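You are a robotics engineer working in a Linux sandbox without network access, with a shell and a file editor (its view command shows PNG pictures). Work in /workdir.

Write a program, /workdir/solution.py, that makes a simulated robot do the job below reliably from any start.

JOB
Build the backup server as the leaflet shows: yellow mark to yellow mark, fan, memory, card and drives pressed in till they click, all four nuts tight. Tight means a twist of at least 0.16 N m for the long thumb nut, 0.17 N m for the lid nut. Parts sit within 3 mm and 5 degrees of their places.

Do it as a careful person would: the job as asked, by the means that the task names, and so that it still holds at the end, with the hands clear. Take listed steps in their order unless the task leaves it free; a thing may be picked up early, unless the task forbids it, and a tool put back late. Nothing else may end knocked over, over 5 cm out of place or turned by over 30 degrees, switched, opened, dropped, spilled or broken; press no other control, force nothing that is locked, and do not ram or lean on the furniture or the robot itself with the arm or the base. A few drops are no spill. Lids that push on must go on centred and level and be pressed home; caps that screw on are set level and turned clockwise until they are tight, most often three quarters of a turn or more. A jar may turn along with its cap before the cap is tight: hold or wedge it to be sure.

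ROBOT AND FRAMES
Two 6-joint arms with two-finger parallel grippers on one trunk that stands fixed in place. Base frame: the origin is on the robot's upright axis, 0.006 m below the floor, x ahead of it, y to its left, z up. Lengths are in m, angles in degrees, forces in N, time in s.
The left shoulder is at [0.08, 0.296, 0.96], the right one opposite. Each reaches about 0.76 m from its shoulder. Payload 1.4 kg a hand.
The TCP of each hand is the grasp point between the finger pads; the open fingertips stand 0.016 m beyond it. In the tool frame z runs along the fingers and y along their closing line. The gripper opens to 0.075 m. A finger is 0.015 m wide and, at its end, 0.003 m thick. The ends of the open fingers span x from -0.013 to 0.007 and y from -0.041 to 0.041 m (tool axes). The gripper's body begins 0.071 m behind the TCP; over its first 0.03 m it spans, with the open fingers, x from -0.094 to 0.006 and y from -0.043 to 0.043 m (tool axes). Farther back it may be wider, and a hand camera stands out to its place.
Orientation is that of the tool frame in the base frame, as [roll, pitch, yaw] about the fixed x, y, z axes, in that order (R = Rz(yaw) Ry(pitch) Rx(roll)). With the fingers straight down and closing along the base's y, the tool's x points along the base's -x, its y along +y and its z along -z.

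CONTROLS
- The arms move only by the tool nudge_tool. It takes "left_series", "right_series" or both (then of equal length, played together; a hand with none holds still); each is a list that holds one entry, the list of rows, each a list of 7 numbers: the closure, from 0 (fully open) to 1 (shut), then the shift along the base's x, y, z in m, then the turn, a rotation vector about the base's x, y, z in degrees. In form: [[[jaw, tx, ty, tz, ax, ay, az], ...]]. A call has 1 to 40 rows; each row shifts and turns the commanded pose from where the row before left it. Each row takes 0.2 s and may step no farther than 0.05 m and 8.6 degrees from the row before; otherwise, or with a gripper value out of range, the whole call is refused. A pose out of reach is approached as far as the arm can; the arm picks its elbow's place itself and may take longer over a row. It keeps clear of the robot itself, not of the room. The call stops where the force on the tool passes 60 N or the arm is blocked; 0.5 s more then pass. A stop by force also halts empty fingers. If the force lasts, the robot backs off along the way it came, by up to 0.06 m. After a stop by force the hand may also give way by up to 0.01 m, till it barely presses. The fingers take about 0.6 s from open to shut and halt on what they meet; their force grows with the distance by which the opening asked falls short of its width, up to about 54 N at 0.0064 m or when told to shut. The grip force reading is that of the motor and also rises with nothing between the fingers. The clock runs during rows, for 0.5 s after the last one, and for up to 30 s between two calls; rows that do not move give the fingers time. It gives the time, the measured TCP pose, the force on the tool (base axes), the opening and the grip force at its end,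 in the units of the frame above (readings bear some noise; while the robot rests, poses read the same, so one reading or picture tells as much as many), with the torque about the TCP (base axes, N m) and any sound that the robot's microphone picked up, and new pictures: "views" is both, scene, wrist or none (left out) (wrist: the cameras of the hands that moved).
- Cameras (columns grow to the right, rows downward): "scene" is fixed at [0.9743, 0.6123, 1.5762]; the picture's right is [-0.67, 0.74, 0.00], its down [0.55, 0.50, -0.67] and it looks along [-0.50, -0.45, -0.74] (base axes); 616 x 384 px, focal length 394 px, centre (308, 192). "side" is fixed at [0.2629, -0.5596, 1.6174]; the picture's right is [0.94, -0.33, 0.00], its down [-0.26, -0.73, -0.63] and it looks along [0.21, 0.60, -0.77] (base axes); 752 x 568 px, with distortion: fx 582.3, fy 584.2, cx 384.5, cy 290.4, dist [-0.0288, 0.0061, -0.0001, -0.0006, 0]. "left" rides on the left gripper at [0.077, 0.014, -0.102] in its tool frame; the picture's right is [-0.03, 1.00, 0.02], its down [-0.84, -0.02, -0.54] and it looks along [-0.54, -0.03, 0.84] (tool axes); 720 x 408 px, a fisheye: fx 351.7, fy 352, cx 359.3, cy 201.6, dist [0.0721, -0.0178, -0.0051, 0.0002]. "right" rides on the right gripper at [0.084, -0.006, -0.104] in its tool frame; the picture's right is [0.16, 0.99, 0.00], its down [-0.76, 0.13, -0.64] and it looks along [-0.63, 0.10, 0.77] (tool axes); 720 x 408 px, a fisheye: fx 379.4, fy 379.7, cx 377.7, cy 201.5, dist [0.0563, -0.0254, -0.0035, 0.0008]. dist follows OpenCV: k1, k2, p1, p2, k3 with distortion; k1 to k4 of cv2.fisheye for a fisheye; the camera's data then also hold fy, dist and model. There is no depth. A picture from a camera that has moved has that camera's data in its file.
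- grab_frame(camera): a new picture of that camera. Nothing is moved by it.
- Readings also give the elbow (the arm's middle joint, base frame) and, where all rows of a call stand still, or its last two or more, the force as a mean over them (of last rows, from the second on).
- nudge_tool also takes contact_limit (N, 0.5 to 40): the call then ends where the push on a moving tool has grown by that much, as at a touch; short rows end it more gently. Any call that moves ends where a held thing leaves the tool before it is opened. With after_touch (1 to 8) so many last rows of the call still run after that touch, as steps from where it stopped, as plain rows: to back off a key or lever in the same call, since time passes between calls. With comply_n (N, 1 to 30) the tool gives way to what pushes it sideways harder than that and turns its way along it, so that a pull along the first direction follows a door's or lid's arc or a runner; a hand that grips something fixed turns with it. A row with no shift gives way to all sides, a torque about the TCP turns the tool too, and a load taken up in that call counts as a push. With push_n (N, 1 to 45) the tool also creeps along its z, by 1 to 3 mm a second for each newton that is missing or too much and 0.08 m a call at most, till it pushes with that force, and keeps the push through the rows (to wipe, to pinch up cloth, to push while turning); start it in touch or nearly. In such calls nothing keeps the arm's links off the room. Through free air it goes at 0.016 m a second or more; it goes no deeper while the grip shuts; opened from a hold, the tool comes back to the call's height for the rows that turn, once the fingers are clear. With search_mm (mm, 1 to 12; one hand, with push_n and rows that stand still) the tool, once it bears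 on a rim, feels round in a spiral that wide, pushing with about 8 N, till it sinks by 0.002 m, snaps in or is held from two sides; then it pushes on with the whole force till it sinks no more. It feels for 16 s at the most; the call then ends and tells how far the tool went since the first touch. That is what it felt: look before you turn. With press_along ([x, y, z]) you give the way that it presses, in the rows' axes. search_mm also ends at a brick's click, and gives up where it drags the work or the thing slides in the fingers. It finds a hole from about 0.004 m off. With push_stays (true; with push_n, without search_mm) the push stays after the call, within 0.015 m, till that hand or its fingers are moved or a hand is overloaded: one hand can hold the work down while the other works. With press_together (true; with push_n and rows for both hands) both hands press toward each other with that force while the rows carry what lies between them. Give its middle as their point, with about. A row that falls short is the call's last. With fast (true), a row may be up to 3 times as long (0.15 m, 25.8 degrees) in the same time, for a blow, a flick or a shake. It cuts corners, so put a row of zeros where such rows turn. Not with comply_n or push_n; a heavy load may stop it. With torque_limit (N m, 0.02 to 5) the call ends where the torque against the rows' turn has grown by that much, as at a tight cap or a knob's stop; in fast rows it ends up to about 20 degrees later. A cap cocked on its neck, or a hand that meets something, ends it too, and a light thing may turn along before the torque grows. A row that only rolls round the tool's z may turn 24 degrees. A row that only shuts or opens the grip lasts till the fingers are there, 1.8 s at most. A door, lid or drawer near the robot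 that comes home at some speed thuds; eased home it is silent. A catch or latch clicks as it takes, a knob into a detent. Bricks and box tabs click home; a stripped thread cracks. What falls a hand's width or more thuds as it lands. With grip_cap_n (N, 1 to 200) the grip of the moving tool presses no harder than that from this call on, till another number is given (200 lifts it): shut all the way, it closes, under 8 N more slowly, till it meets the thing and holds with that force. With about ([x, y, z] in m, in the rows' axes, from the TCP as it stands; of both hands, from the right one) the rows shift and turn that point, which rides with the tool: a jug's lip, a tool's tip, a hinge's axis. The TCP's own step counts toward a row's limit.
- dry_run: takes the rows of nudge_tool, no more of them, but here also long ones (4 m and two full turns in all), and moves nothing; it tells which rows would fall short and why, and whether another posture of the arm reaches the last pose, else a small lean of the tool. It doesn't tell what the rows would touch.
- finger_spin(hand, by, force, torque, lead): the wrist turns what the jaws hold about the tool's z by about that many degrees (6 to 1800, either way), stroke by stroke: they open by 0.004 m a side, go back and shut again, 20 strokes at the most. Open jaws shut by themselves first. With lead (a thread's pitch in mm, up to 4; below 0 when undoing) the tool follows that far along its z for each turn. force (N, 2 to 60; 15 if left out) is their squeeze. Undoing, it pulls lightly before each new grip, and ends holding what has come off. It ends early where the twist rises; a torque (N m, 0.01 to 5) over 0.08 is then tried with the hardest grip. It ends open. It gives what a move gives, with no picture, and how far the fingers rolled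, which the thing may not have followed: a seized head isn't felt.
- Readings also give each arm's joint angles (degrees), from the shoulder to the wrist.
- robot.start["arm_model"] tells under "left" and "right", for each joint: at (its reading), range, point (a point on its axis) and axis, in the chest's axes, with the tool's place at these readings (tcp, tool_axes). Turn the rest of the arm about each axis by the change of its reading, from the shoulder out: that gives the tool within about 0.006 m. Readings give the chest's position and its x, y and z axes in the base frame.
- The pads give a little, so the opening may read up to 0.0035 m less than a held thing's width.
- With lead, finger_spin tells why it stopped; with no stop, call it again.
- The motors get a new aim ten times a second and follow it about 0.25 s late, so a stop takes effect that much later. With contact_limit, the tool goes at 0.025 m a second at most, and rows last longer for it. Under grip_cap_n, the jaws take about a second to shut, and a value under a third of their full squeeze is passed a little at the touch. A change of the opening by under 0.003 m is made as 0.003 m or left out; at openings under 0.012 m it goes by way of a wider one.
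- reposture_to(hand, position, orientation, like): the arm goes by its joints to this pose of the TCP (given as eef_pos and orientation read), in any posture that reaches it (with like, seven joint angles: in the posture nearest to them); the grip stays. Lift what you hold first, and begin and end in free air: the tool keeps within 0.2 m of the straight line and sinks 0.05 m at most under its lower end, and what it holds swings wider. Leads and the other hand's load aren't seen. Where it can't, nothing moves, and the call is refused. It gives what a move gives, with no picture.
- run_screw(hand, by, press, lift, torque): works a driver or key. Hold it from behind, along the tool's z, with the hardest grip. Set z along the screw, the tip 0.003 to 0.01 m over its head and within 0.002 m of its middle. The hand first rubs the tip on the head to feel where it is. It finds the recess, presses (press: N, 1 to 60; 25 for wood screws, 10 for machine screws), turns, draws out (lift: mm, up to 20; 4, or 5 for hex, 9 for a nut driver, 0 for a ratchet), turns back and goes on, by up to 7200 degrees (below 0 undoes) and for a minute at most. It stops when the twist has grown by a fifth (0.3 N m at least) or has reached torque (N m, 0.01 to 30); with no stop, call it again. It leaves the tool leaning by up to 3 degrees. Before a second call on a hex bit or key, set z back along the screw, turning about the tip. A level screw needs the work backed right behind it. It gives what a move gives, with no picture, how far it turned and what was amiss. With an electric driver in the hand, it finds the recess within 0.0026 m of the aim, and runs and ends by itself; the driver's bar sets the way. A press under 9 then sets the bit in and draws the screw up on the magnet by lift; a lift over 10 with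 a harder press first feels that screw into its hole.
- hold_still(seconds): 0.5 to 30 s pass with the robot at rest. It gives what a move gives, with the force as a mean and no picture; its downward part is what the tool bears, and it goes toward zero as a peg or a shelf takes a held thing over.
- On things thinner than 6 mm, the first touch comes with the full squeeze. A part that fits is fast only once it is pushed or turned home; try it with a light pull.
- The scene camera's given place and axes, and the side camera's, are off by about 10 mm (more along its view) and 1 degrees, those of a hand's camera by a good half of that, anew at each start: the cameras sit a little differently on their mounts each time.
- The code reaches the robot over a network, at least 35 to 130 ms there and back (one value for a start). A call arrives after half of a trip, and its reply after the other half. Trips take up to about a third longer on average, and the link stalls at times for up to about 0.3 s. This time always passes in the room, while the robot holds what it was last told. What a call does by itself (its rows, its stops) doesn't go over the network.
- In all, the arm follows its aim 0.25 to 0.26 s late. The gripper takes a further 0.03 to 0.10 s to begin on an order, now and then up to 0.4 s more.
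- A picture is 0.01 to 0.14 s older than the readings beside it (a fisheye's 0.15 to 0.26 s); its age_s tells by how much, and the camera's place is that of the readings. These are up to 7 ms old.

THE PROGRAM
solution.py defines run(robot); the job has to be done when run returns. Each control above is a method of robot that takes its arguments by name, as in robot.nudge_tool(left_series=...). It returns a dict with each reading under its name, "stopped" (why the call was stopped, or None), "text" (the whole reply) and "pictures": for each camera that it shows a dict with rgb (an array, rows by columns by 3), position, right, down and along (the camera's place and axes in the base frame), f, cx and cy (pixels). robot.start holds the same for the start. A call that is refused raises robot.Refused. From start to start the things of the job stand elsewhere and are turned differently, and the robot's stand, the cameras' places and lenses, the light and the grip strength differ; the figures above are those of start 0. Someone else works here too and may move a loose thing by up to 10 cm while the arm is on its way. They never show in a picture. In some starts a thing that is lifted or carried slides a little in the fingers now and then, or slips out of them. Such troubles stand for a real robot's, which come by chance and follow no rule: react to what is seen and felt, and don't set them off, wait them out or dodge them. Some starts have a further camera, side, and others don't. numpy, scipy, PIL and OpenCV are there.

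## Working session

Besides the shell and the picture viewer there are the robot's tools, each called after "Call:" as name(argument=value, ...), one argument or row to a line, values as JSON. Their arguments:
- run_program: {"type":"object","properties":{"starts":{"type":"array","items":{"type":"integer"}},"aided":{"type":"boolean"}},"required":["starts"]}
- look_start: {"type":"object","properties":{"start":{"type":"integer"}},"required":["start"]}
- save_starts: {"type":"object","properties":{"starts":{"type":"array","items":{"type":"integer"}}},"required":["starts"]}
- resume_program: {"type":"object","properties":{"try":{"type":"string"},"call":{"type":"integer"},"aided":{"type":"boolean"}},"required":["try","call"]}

Start 0 reads:
t: 0.0
left_eef_pos: [0.3126, 0.2388, 1.0026]
left_orientation: [-179.7, -0.3, 179.9]
left_ft_force: [-0.4, 0.4, -0.3]
left_wrist_torque: [-0.02, 0.0, -0.04]
left_grip_width: 0.0749
left_gripper_force: 0.1
left_joint angles: [11.5, 7.0, 0.0, 92.0, 81.2, 89.6, 11.4]
left_elbow: [0.1109, 0.29, 1.2219]
right_eef_pos: [0.2995, -0.3982, 1.0005]
right_orientation: [-179.5, -0.2, 179.9]
right_ft_force: [0.3, 0.2, 0.3]
right_wrist_torque: [0.0, -0.02, 0.0]
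right_grip_width: 0.0749
right_gripper_force: 0.0
right_joint angles: [-18.8, 6.3, 0.0, 93.4, 80.3, 90.6, -18.7]
right_elbow: [0.106, -0.316, 1.222]
chest position: [0.0001, -0.0, 0.9598]
chest axes: [[1.0, -0.0004, 0.0], [0.0004, 1.0, 0.0], [0.0, 0.0, 1.0]]
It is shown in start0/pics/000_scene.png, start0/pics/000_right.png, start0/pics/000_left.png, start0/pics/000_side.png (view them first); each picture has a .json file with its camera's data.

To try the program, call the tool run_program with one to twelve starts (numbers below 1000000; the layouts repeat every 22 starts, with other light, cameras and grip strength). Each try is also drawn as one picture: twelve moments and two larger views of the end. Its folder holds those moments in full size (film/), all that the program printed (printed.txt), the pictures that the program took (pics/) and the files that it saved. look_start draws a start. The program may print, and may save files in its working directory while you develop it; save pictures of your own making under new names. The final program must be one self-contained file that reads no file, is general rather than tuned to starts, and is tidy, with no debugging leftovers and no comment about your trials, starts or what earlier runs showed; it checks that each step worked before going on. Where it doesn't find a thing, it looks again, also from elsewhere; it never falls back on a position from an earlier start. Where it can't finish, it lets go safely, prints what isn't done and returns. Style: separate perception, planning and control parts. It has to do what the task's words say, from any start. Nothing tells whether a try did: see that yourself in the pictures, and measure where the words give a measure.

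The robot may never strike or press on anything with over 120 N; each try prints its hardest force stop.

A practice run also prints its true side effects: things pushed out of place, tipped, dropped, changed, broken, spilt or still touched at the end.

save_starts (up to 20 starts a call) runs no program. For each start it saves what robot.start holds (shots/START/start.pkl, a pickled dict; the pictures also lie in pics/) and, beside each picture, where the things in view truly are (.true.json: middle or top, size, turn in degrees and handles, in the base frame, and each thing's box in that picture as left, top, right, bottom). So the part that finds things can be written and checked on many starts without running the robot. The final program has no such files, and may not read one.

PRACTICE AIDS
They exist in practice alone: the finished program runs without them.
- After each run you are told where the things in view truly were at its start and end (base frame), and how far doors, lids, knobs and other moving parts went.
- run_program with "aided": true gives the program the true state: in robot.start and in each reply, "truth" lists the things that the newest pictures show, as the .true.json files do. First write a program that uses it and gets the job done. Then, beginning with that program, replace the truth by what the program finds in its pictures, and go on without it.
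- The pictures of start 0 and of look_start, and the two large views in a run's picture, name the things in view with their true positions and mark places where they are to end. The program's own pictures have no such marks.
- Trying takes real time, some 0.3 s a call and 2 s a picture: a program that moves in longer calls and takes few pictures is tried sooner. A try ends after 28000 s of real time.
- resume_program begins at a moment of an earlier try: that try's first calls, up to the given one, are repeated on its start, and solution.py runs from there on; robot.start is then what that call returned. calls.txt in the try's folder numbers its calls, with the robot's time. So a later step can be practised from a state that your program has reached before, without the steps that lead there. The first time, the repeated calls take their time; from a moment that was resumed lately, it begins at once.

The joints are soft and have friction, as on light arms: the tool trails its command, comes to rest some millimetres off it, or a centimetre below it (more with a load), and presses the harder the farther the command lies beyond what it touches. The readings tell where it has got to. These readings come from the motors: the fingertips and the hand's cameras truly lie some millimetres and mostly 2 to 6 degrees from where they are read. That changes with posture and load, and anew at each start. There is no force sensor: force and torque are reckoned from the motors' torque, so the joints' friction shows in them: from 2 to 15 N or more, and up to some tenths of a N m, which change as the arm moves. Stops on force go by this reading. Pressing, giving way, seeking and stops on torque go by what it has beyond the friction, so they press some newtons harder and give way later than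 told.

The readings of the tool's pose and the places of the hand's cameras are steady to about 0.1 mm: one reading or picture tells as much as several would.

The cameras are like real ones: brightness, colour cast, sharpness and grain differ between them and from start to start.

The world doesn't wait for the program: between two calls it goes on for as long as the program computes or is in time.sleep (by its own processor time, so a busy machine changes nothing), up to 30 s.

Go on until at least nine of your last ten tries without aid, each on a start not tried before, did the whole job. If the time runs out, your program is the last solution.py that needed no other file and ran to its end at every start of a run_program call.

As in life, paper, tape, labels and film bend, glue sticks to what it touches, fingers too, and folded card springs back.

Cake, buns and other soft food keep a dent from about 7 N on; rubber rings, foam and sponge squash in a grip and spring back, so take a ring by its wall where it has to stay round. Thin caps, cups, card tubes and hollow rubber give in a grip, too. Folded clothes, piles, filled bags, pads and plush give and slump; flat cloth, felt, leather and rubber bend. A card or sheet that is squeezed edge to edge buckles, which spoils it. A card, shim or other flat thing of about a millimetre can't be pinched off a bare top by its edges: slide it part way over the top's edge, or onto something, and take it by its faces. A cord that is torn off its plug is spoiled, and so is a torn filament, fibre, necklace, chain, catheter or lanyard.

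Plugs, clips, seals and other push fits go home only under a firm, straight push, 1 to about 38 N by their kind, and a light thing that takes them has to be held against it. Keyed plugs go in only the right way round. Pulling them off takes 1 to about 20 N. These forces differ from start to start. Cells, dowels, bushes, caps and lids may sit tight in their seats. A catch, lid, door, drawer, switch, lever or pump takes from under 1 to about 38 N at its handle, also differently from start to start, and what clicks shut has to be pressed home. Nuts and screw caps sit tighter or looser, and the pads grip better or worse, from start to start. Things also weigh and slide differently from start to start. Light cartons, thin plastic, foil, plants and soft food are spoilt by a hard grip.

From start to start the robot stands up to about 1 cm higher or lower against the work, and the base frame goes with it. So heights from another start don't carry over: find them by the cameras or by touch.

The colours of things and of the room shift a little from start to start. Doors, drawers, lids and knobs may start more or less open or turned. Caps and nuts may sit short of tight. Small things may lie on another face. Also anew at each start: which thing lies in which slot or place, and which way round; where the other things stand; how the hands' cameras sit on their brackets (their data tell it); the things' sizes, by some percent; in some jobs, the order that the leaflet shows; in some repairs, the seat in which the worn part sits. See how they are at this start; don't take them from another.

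```bash
cd /workdir; ls -laR . | head -50; nproc; free -g; python3 -c "import cv2, scipy, numpy; print(cv2.__version__, scipy.__version__, numpy.__version__)"; pip list 2>/dev/null
```

```text
.:
total 16
drwxr-xr-x  4 agent agent 4096 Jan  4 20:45 .
drwxr-xr-x 22 root  root  4096 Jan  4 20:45 ..
drwxr-xr-x  2 agent agent 4096 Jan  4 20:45 pics
drwxr-xr-x  3 agent agent 4096 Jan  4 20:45 start0

./pics:
total 8
drwxr-xr-x 2 agent agent 4096 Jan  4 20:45 .
drwxr-xr-x 4 agent agent 4096 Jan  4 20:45 ..

./start0:
total 12
drwxr-xr-x 3 agent agent 4096 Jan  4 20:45 .
drwxr-xr-x 4 agent agent 4096 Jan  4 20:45 ..
drwxr-xr-x 2 agent agent 4096 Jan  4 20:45 pics

./start0/pics:
total 1952
drwxr-xr-x 2 agent agent   4096 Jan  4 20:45 .
drwxr-xr-x 3 agent agent   4096 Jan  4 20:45 ..
-rw-r--r-- 1 agent agent    276 Jan  1  1970 000_left.json
-rw-r--r-- 1 agent agent 453019 Jan  1  1970 000_left.png
-rw-r--r-- 1 agent agent    274 Jan  1  1970 000_right.json
-rw-r--r-- 1 agent agent 406139 Jan  1  1970 000_right.png
-rw-r--r-- 1 agent agent    197 Jan  1  1970 000_scene.json
-rw-r--r-- 1 agent agent 399802 Jan  1  1970 000_scene.png
-rw-r--r-- 1 agent agent    279 Jan  1  1970 000_side.json
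-rw-r--r-- 1 agent agent 707382 Jan  1  1970 000_side.png
2
               total        used        free      shared  buff/cache   available
Mem:               3           0           3           0           0           3
Swap:              0           0           0
4.12.0 1.16.1 2.3.5
```

View /workdir/start0/pics/000_scene.png

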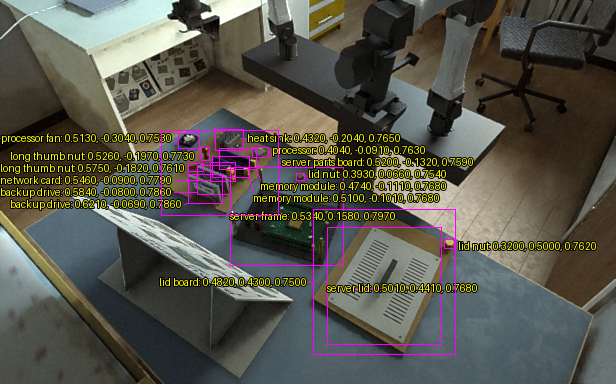

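View /workdir/start0/pics/000_side.png

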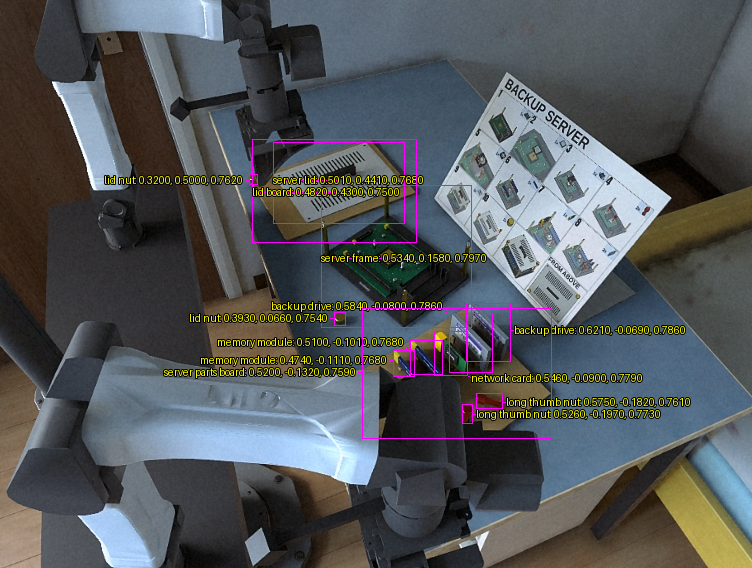

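View /workdir/start0/pics/000_left.png

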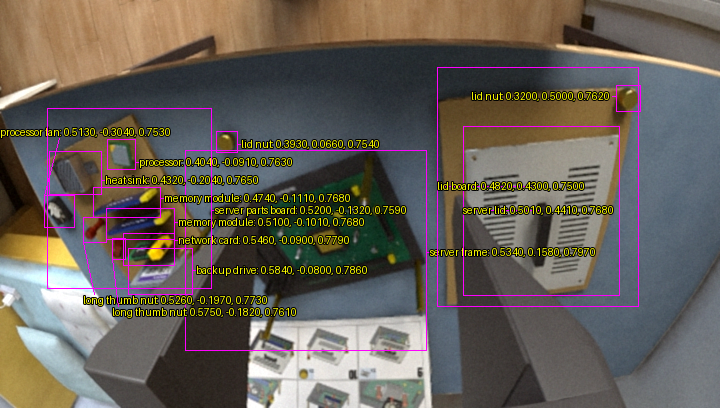

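View /workdir/start0/pics/000_right.png

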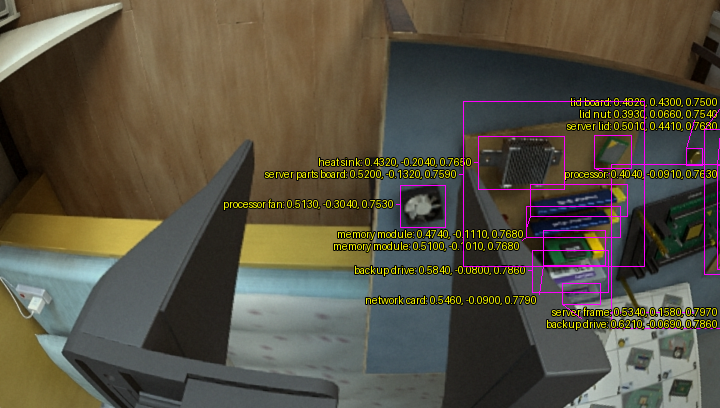

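Call:
save_starts(
  starts=[0,1,2,3,4,5,6,7,8,9,10,11,12,13,14,15,16,17,18,19],
)

```text
shots/0: start.pkl, pics/000_scene.true.json, pics/000_right.true.json, pics/000_left.true.json, pics/000_side.true.json
shots/1: start.pkl, pics/000_scene.true.json, pics/000_right.true.json, pics/000_left.true.json, pics/000_side.true.json
shots/2: start.pkl, pics/000_scene.true.json, pics/000_right.true.json, pics/000_left.true.json, pics/000_side.true.json
shots/3: start.pkl, pics/000_scene.true.json, pics/000_right.true.json, pics/000_left.true.json, pics/000_side.true.json
shots/4: start.pkl, pics/000_scene.true.json, pics/000_right.true.json, pics/000_left.true.json, pics/000_side.true.json
shots/5: start.pkl, pics/000_scene.true.json, pics/000_right.true.json, pics/000_left.true.json, pics/000_side.true.json
shots/6: start.pkl, pics/000_scene.true.json, pics/000_right.true.json, pics/000_left.true.json, pics/000_side.true.json
shots/7: start.pkl, pics/000_scene.true.json, pics/000_right.true.json, pics/000_left.true.json, pics/000_side.true.json
shots/8: start.pkl, pics/000_scene.true.json, pics/000_right.true.json, pics/000_left.true.json, pics/000_side.true.json
shots/9: start.pkl, pics/000_scene.true.json, pics/000_right.true.json, pics/000_left.true.json, pics/000_side.true.json
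shots/10: start.pkl, pics/000_scene.true.json, pics/000_right.true.json, pics/000_left.true.json, pics/000_side.true.json
shots/11: start.pkl, pics/000_scene.true.json, pics/000_right.true.json, pics/000_left.true.json, pics/000_side.true.json
shots/12: start.pkl, pics/000_scene.true.json, pics/000_right.true.json, pics/000_left.true.json, pics/000_side.true.json
shots/13: start.pkl, pics/000_scene.true.json, pics/000_right.true.json, pics/000_left.true.json, pics/000_side.true.json
shots/14: start.pkl, pics/000_scene.true.json, pics/000_right.true.json, pics/000_left.true.json, pics/000_side.true.json
shots/15: start.pkl, pics/000_scene.true.json, pics/000_right.true.json, pics/000_left.true.json, pics/000_side.true.json
shots/16: start.pkl, pics/000_scene.true.json, pics/000_right.true.json, pics/000_left.true.json, pics/000_side.true.json
shots/17: start.pkl, pics/000_scene.true.json, pics/000_right.true.json, pics/000_left.true.json, pics/000_side.true.json
shots/18: start.pkl, pics/000_scene.true.json, pics/000_right.true.json, pics/000_left.true.json, pics/000_side.true.json
shots/19: start.pkl, pics/000_scene.true.json, pics/000_right.true.json, pics/000_left.true.json, pics/000_side.true.json
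```

```bash
cd /workdir; ls -R shots | head -40; cat start0/pics/*.json; python3 -m pip list 2>/dev/null; python3 --version; which gcc g++ cc clang
```

```text
shots:
0
1
10
11
12
13
14
15
16
17
18
19
2
3
4
5
6
7
8
9

shots/0:
pics
start.pkl

shots/0/pics:
000_left.json
000_left.png
000_left.true.json
000_right.json
000_right.png
000_right.true.json
000_scene.json
000_scene.png
000_scene.true.json
000_side.json
000_side.png
000_side.true.json

{"position": [0.2361, 0.254, 1.1057], "right": [0.0376, 0.9991, -0.0229], "down": [0.8433, -0.0195, 0.5371], "along": [0.5362, -0.0395, -0.8432], "f": 351.7, "cx": 359.3, "cy": 201.6, "fy": 352.0, "dist": [0.0721, -0.0178, -0.0051, 0.0002], "model": "fisheye", "age_s": 0.172}{"position": [0.2164, -0.404, 1.105], "right": [-0.1602, 0.987, -0.0101], "down": [0.7626, 0.1302, 0.6336], "along": [0.6267, 0.0938, -0.7736], "f": 379.4, "cx": 377.7, "cy": 201.5, "fy": 379.7, "dist": [0.0563, -0.0254, -0.0035, 0.0008], "model": "fisheye", "age_s": 0.218}{"position": [0.9743, 0.6123, 1.5762], "right": [-0.673, 0.7397, 0.0], "down": [0.5491, 0.4995, -0.6701], "along": [-0.4956, -0.4509, -0.7423], "f": 393.7, "cx": 308.0, "cy": 192.0, "age_s": 0.063}{"position": [0.2629, -0.5596, 1.6174], "right": [0.9438, -0.3306, 0.0], "down": [-0.2555, -0.7294, -0.6345], "along": [0.2098, 0.5989, -0.7729], "f": 582.3, "cx": 384.5, "cy": 290.4, "fy": 584.2, "dist": [-0.0288, 0.0061, -0.0001, -0.0006, 0], "model": "radial", "age_s": 0.056}Python 3.13.15which: no gcc in (/usr/local/sbin:/usr/local/bin:/usr/sbin:/usr/bin:/sbin:/bin)
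which: no g++ in (/usr/local/sbin:/usr/local/bin:/usr/sbin:/usr/bin:/sbin:/bin)
which: no cc in (/usr/local/sbin:/usr/local/bin:/usr/sbin:/usr/bin:/sbin:/bin)
which: no clang in (/usr/local/sbin:/usr/local/bin:/usr/sbin:/usr/bin:/sbin:/bin)
```

```bash
cd /workdir; cat shots/0/pics/000_scene.true.json; echo; python3 -c "
import pickle
d=pickle.load(open('shots/0/start.pkl','rb'))
for k,v in d.items():
    if k=='pictures':
        for c,p in v.items(): print(c,{a:(b if a!='rgb' else b.shape) for a,b in p.items()})
    else: print(k,v)
"; python3 -c "
import pkgutil
print([m.name for m in pkgutil.iter_modules() if 'site-packages' in str(m.module_finder)])"
```

```text
{"time_s": 0.0, "things": [{"name": "server frame", "centre": [0.534, 0.158, 0.797], "size": [0.241, 0.182, 0.102], "yaw": -67.0, "tilt": 0, "foot_top_z": [0.746, 0.848], "box": [230, 167, 343, 265]}, {"name": "processor", "centre": [0.404, -0.091, 0.763], "size": [0.035, 0.035, 0.004], "yaw": -8.0, "tilt": 0, "foot_top_z": [0.761, 0.765], "box": [252, 147, 268, 157]}, {"name": "heat sink", "centre": [0.432, -0.204, 0.765], "size": [0.1, 0.052, 0.023], "yaw": -83.0, "tilt": 0, "foot_top_z": [0.753, 0.776], "box": [215, 129, 243, 150]}, {"name": "server lid", "centre": [0.501, 0.441, 0.768], "size": [0.241, 0.182, 0.028], "yaw": -170.0, "tilt": 0, "foot_top_z": [0.754, 0.782], "box": [327, 227, 441, 344]}, {"name": "long thumb nut", "centre": [0.526, -0.197, 0.773], "size": [0.017, 0.017, 0.039], "yaw": -53.0, "tilt": 0, "foot_top_z": [0.753, 0.792], "box": [201, 147, 209, 160]}, {"name": "long thumb nut", "centre": [0.575, -0.182, 0.761], "size": [0.017, 0.017, 0.039], "yaw": 48.0, "tilt": 88, "foot_top_z": [0.749, 0.772], "box": [188, 163, 203, 171]}, {"name": "processor fan", "centre": [0.513, -0.304, 0.753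], "size": [0.046, 0.046, 0.014], "yaw": -70.0, "tilt": 0, "foot_top_z": [0.746, 0.76], "box": [178, 133, 199, 148]}, {"name": "memory module", "centre": [0.474, -0.111, 0.768], "size": [0.123, 0.006, 0.031], "yaw": -74.0, "tilt": 4, "foot_top_z": [0.753, 0.784], "box": [219, 148, 256, 169]}, {"name": "memory module", "centre": [0.51, -0.101, 0.768], "size": [0.123, 0.006, 0.031], "yaw": -74.0, "tilt": 4, "foot_top_z": [0.753, 0.784], "box": [212, 156, 249, 177]}, {"name": "network card", "centre": [0.546, -0.09, 0.779], "size": [0.013, 0.074, 0.051], "yaw": -164.0, "tilt": 1, "foot_top_z": [0.753, 0.804], "box": [210, 162, 235, 181]}, {"name": "backup drive", "centre": [0.584, -0.08, 0.786], "size": [0.009, 0.093, 0.065], "yaw": 16.0, "tilt": 0, "foot_top_z": [0.753, 0.818], "box": [197, 165, 230, 194]}, {"name": "backup drive", "centre": [0.621, -0.069, 0.786], "size": [0.009, 0.093, 0.065], "yaw": 16.0, "tilt": 0, "foot_top_z": [0.753, 0.818], "box": [188, 174, 222, 203]}, {"name": "lid nut", "centre": [0.32, 0.5, 0.762], "size": [0.02, 0.02, 0.016], "yaw": 78.0, "tilt": 0, "foot_top_z": [0.754, 0.77], "box": [444, 239, 454, 248]}, {"name": "lid nut", "centre": [0.393, 0.066, 0.754], "size": [0.02, 0.02, 0.016], "yaw": -33.0, "tilt": 0, "foot_top_z": [0.746, 0.762], "box": [296, 173, 304, 180]}, {"name": "lid board", "centre": [0.482, 0.43, 0.75], "size": [0.222, 0.31, 0.008], "yaw": -81.0, "tilt": 0, "foot_top_z": [0.746, 0.754], "box": [313, 209, 455, 354]}, {"name": "server parts board", "centre": [0.52, -0.132, 0.759], "size": [0.222, 0.278, 0.026], "yaw": -74.0, "tilt": 0, "foot_top_z": [0.746, 0.772], "box": [161, 130, 278, 215]}]}
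stopped None
text t: 0.0
left_eef_pos: [0.3126, 0.2388, 1.0026]
left_orientation: [-179.7, -0.3, 179.9]
left_ft_force: [-0.4, 0.4, -0.3]
left_wrist_torque: [-0.02, 0.0, -0.04]
left_grip_width: 0.0749
left_gripper_force: 0.1
left_joint angles: [11.5, 7.0, 0.0, 92.0, 81.2, 89.6, 11.4]
left_elbow: [0.1109, 0.29, 1.2219]
right_eef_pos: [0.2995, -0.3982, 1.0005]
right_orientation: [-179.5, -0.2, 179.9]
right_ft_force: [0.3, 0.2, 0.3]
right_wrist_torque: [0.0, -0.02, 0.0]
right_grip_width: 0.0749
right_gripper_force: 0.0
right_joint angles: [-18.8, 6.3, 0.0, 93.4, 80.3, 90.6, -18.7]
right_elbow: [0.106, -0.316, 1.222]
chest position: [0.0001, -0.0, 0.9598]
chest axes: [[1.0, -0.0004, 0.0], [0.0004, 1.0, 0.0], [0.0, 0.0, 1.0]]
t 0.0
left_eef_pos [0.3126, 0.2388, 1.0026]
left_orientation [-179.7, -0.3, 179.9]
left_ft_force [-0.4, 0.4, -0.3]
left_wrist_torque [-0.02, 0.0, -0.04]
left_grip_width 0.0749
left_gripper_force 0.1
left_joint angles [11.5, 7.0, 0.0, 92.0, 81.2, 89.6, 11.4]
left_elbow [0.1109, 0.29, 1.2219]
right_eef_pos [0.2995, -0.3982, 1.0005]
right_orientation [-179.5, -0.2, 179.9]
right_ft_force [0.3, 0.2, 0.3]
right_wrist_torque [0.0, -0.02, 0.0]
right_grip_width 0.0749
right_gripper_force 0.0
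right_joint angles [-18.8, 6.3, 0.0, 93.4, 80.3, 90.6, -18.7]
right_elbow [0.106, -0.316, 1.222]
chest position [0.0001, -0.0, 0.9598]
chest axes [[1.0, -0.0004, 0.0], [0.0004, 1.0, 0.0], [0.0, 0.0, 1.0]]
scene {'position': array([0.9743, 0.6123, 1.5762]), 'right': array([-0.673 ,  0.7397,  0.    ]), 'down': array([ 0.5491,  0.4995, -0.6701]), 'along': array([-0.4956, -0.4509, -0.7423]), 'f': 393.7, 'cx': 308.0, 'cy': 192.0, 'age_s': 0.063, 'rgb': (384, 616, 3)}
right {'position': array([ 0.2164, -0.404 ,  1.105 ]), 'right': array([-0.1602,  0.987 , -0.0101]), 'down': array([0.7626, 0.1302, 0.6336]), 'along': array([ 0.6267,  0.0938, -0.7736]), 'f': 379.4, 'cx': 377.7, 'cy': 201.5, 'fy': 379.7, 'dist': array([ 0.0563, -0.0254, -0.0035,  0.0008]), 'model': 'fisheye', 'age_s': 0.218, 'rgb': (408, 720, 3)}
left {'position': array([0.2361, 0.254 , 1.1057]), 'right': array([ 0.0376,  0.9991, -0.0229]), 'down': array([ 0.8433, -0.0195,  0.5371]), 'along': array([ 0.5362, -0.0395, -0.8432]), 'f': 351.7, 'cx': 359.3, 'cy': 201.6, 'fy': 352.0, 'dist': array([ 0.0721, -0.0178, -0.0051,  0.0002]), 'model': 'fisheye', 'age_s': 0.172, 'rgb': (408, 720, 3)}
side {'position': array([ 0.2629, -0.5596,  1.6174]), 'right': array([ 0.9438, -0.3306,  0.    ]), 'down': array([-0.2555, -0.7294, -0.6345]), 'along': array([ 0.2098,  0.5989, -0.7729]), 'f': 582.3, 'cx': 384.5, 'cy': 290.4, 'fy': 584.2, 'dist': array([-0.0288,  0.0061, -0.0001, -0.0006,  0.    ]), 'model': 'radial', 'age_s': 0.056, 'rgb': (568, 752, 3)}
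arm_model {'left': {'at': [11.48, 7.05, 0.0, 92.01, 81.15, 89.65, 11.39], 'range': [[-148.0, 173.0], [-88.0, 118.0], [0.0, 0.0], [2.0, 175.0], [-88.0, 88.0], [2.0, 178.0], [-118.0, 118.0]], 'point': [[0.06, 0.3, -0.0409], [0.0796, 0.296, 0.0], [0.0796, 0.296, 0.0], [0.1113, 0.2896, 0.262], [0.3577, 0.2395, 0.2827], [0.3961, 0.2318, 0.2086], [0.3573, 0.2394, 0.1734]], 'axis': [[0.0, 0.0, -1.0], [0.199, 0.98, 0.0], [0.0, 0.0, 0.0], [0.199, 0.98, 0.0], [0.199, 0.98, 0.0], [0.98, -0.1989, -0.0036], [0.0047, 0.0053, 1.0]], 'slides': [False, False, False, False, False, False, False], 'tcp': [0.3127, 0.2388, 0.0426], 'tool_axes': [[-1.0, 0.0016, 0.0047], [0.0015, 1.0, -0.0053], [-0.0047, -0.0053, -1.0]]}, 'right': {'at': [-18.78, 6.27, 0.0, 93.39, 80.32, 90.57, -18.66], 'range': [[-148.0, 173.0], [-88.0, 118.0], [0.0, 0.0], [2.0, 175.0], [-88.0, 88.0], [2.0, 178.0], [-118.0, 118.0]], 'point': [[0.06, -0.3, -0.0409], [0.0789, -0.3064, 0.0], [0.0789, -0.3064, 0.0], [0.1062, -0.3157, 0.2624], [0.3444, -0.3967, 0.2805], [0.3818, -0.4095, 0.2065], [0.3443, -0.3971, 0.1712]], 'axis': [[0.0, 0.0, 1.0], [0.322, 0.9467, 0.0], [0.0, 0.0, 0.0], [0.322, 0.9467, 0.0], [0.322, 0.9467, 0.0], [-0.9467, 0.322, -0.0005], [-0.0027, -0.0095, -1.0]], 'slides': [False, False, False, False, False, False, False], 'tcp': [0.3, -0.3982, 0.0403], 'tool_axes': [[-1.0, 0.0022, 0.0027], [0.0021, 1.0, -0.0095], [-0.0027, -0.0095, -1.0]]}}
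['OpenGL', 'PIL', 'absl', 'etils', 'fsspec', 'glfw', 'importlib_resources', 'mujoco', 'numpy', 'scipy', 'typing_extensions', 'zipp']
```

Call:
save_starts(
  starts=[20,21,22,23],
)

```text
shots/20: start.pkl, pics/000_scene.true.json, pics/000_right.true.json, pics/000_left.true.json, pics/000_side.true.json
shots/21: start.pkl, pics/000_scene.true.json, pics/000_right.true.json, pics/000_left.true.json, pics/000_side.true.json
shots/22: start.pkl, pics/000_scene.true.json, pics/000_right.true.json, pics/000_left.true.json, pics/000_side.true.json
shots/23: start.pkl, pics/000_scene.true.json, pics/000_right.true.json, pics/000_left.true.json, pics/000_side.true.json
```

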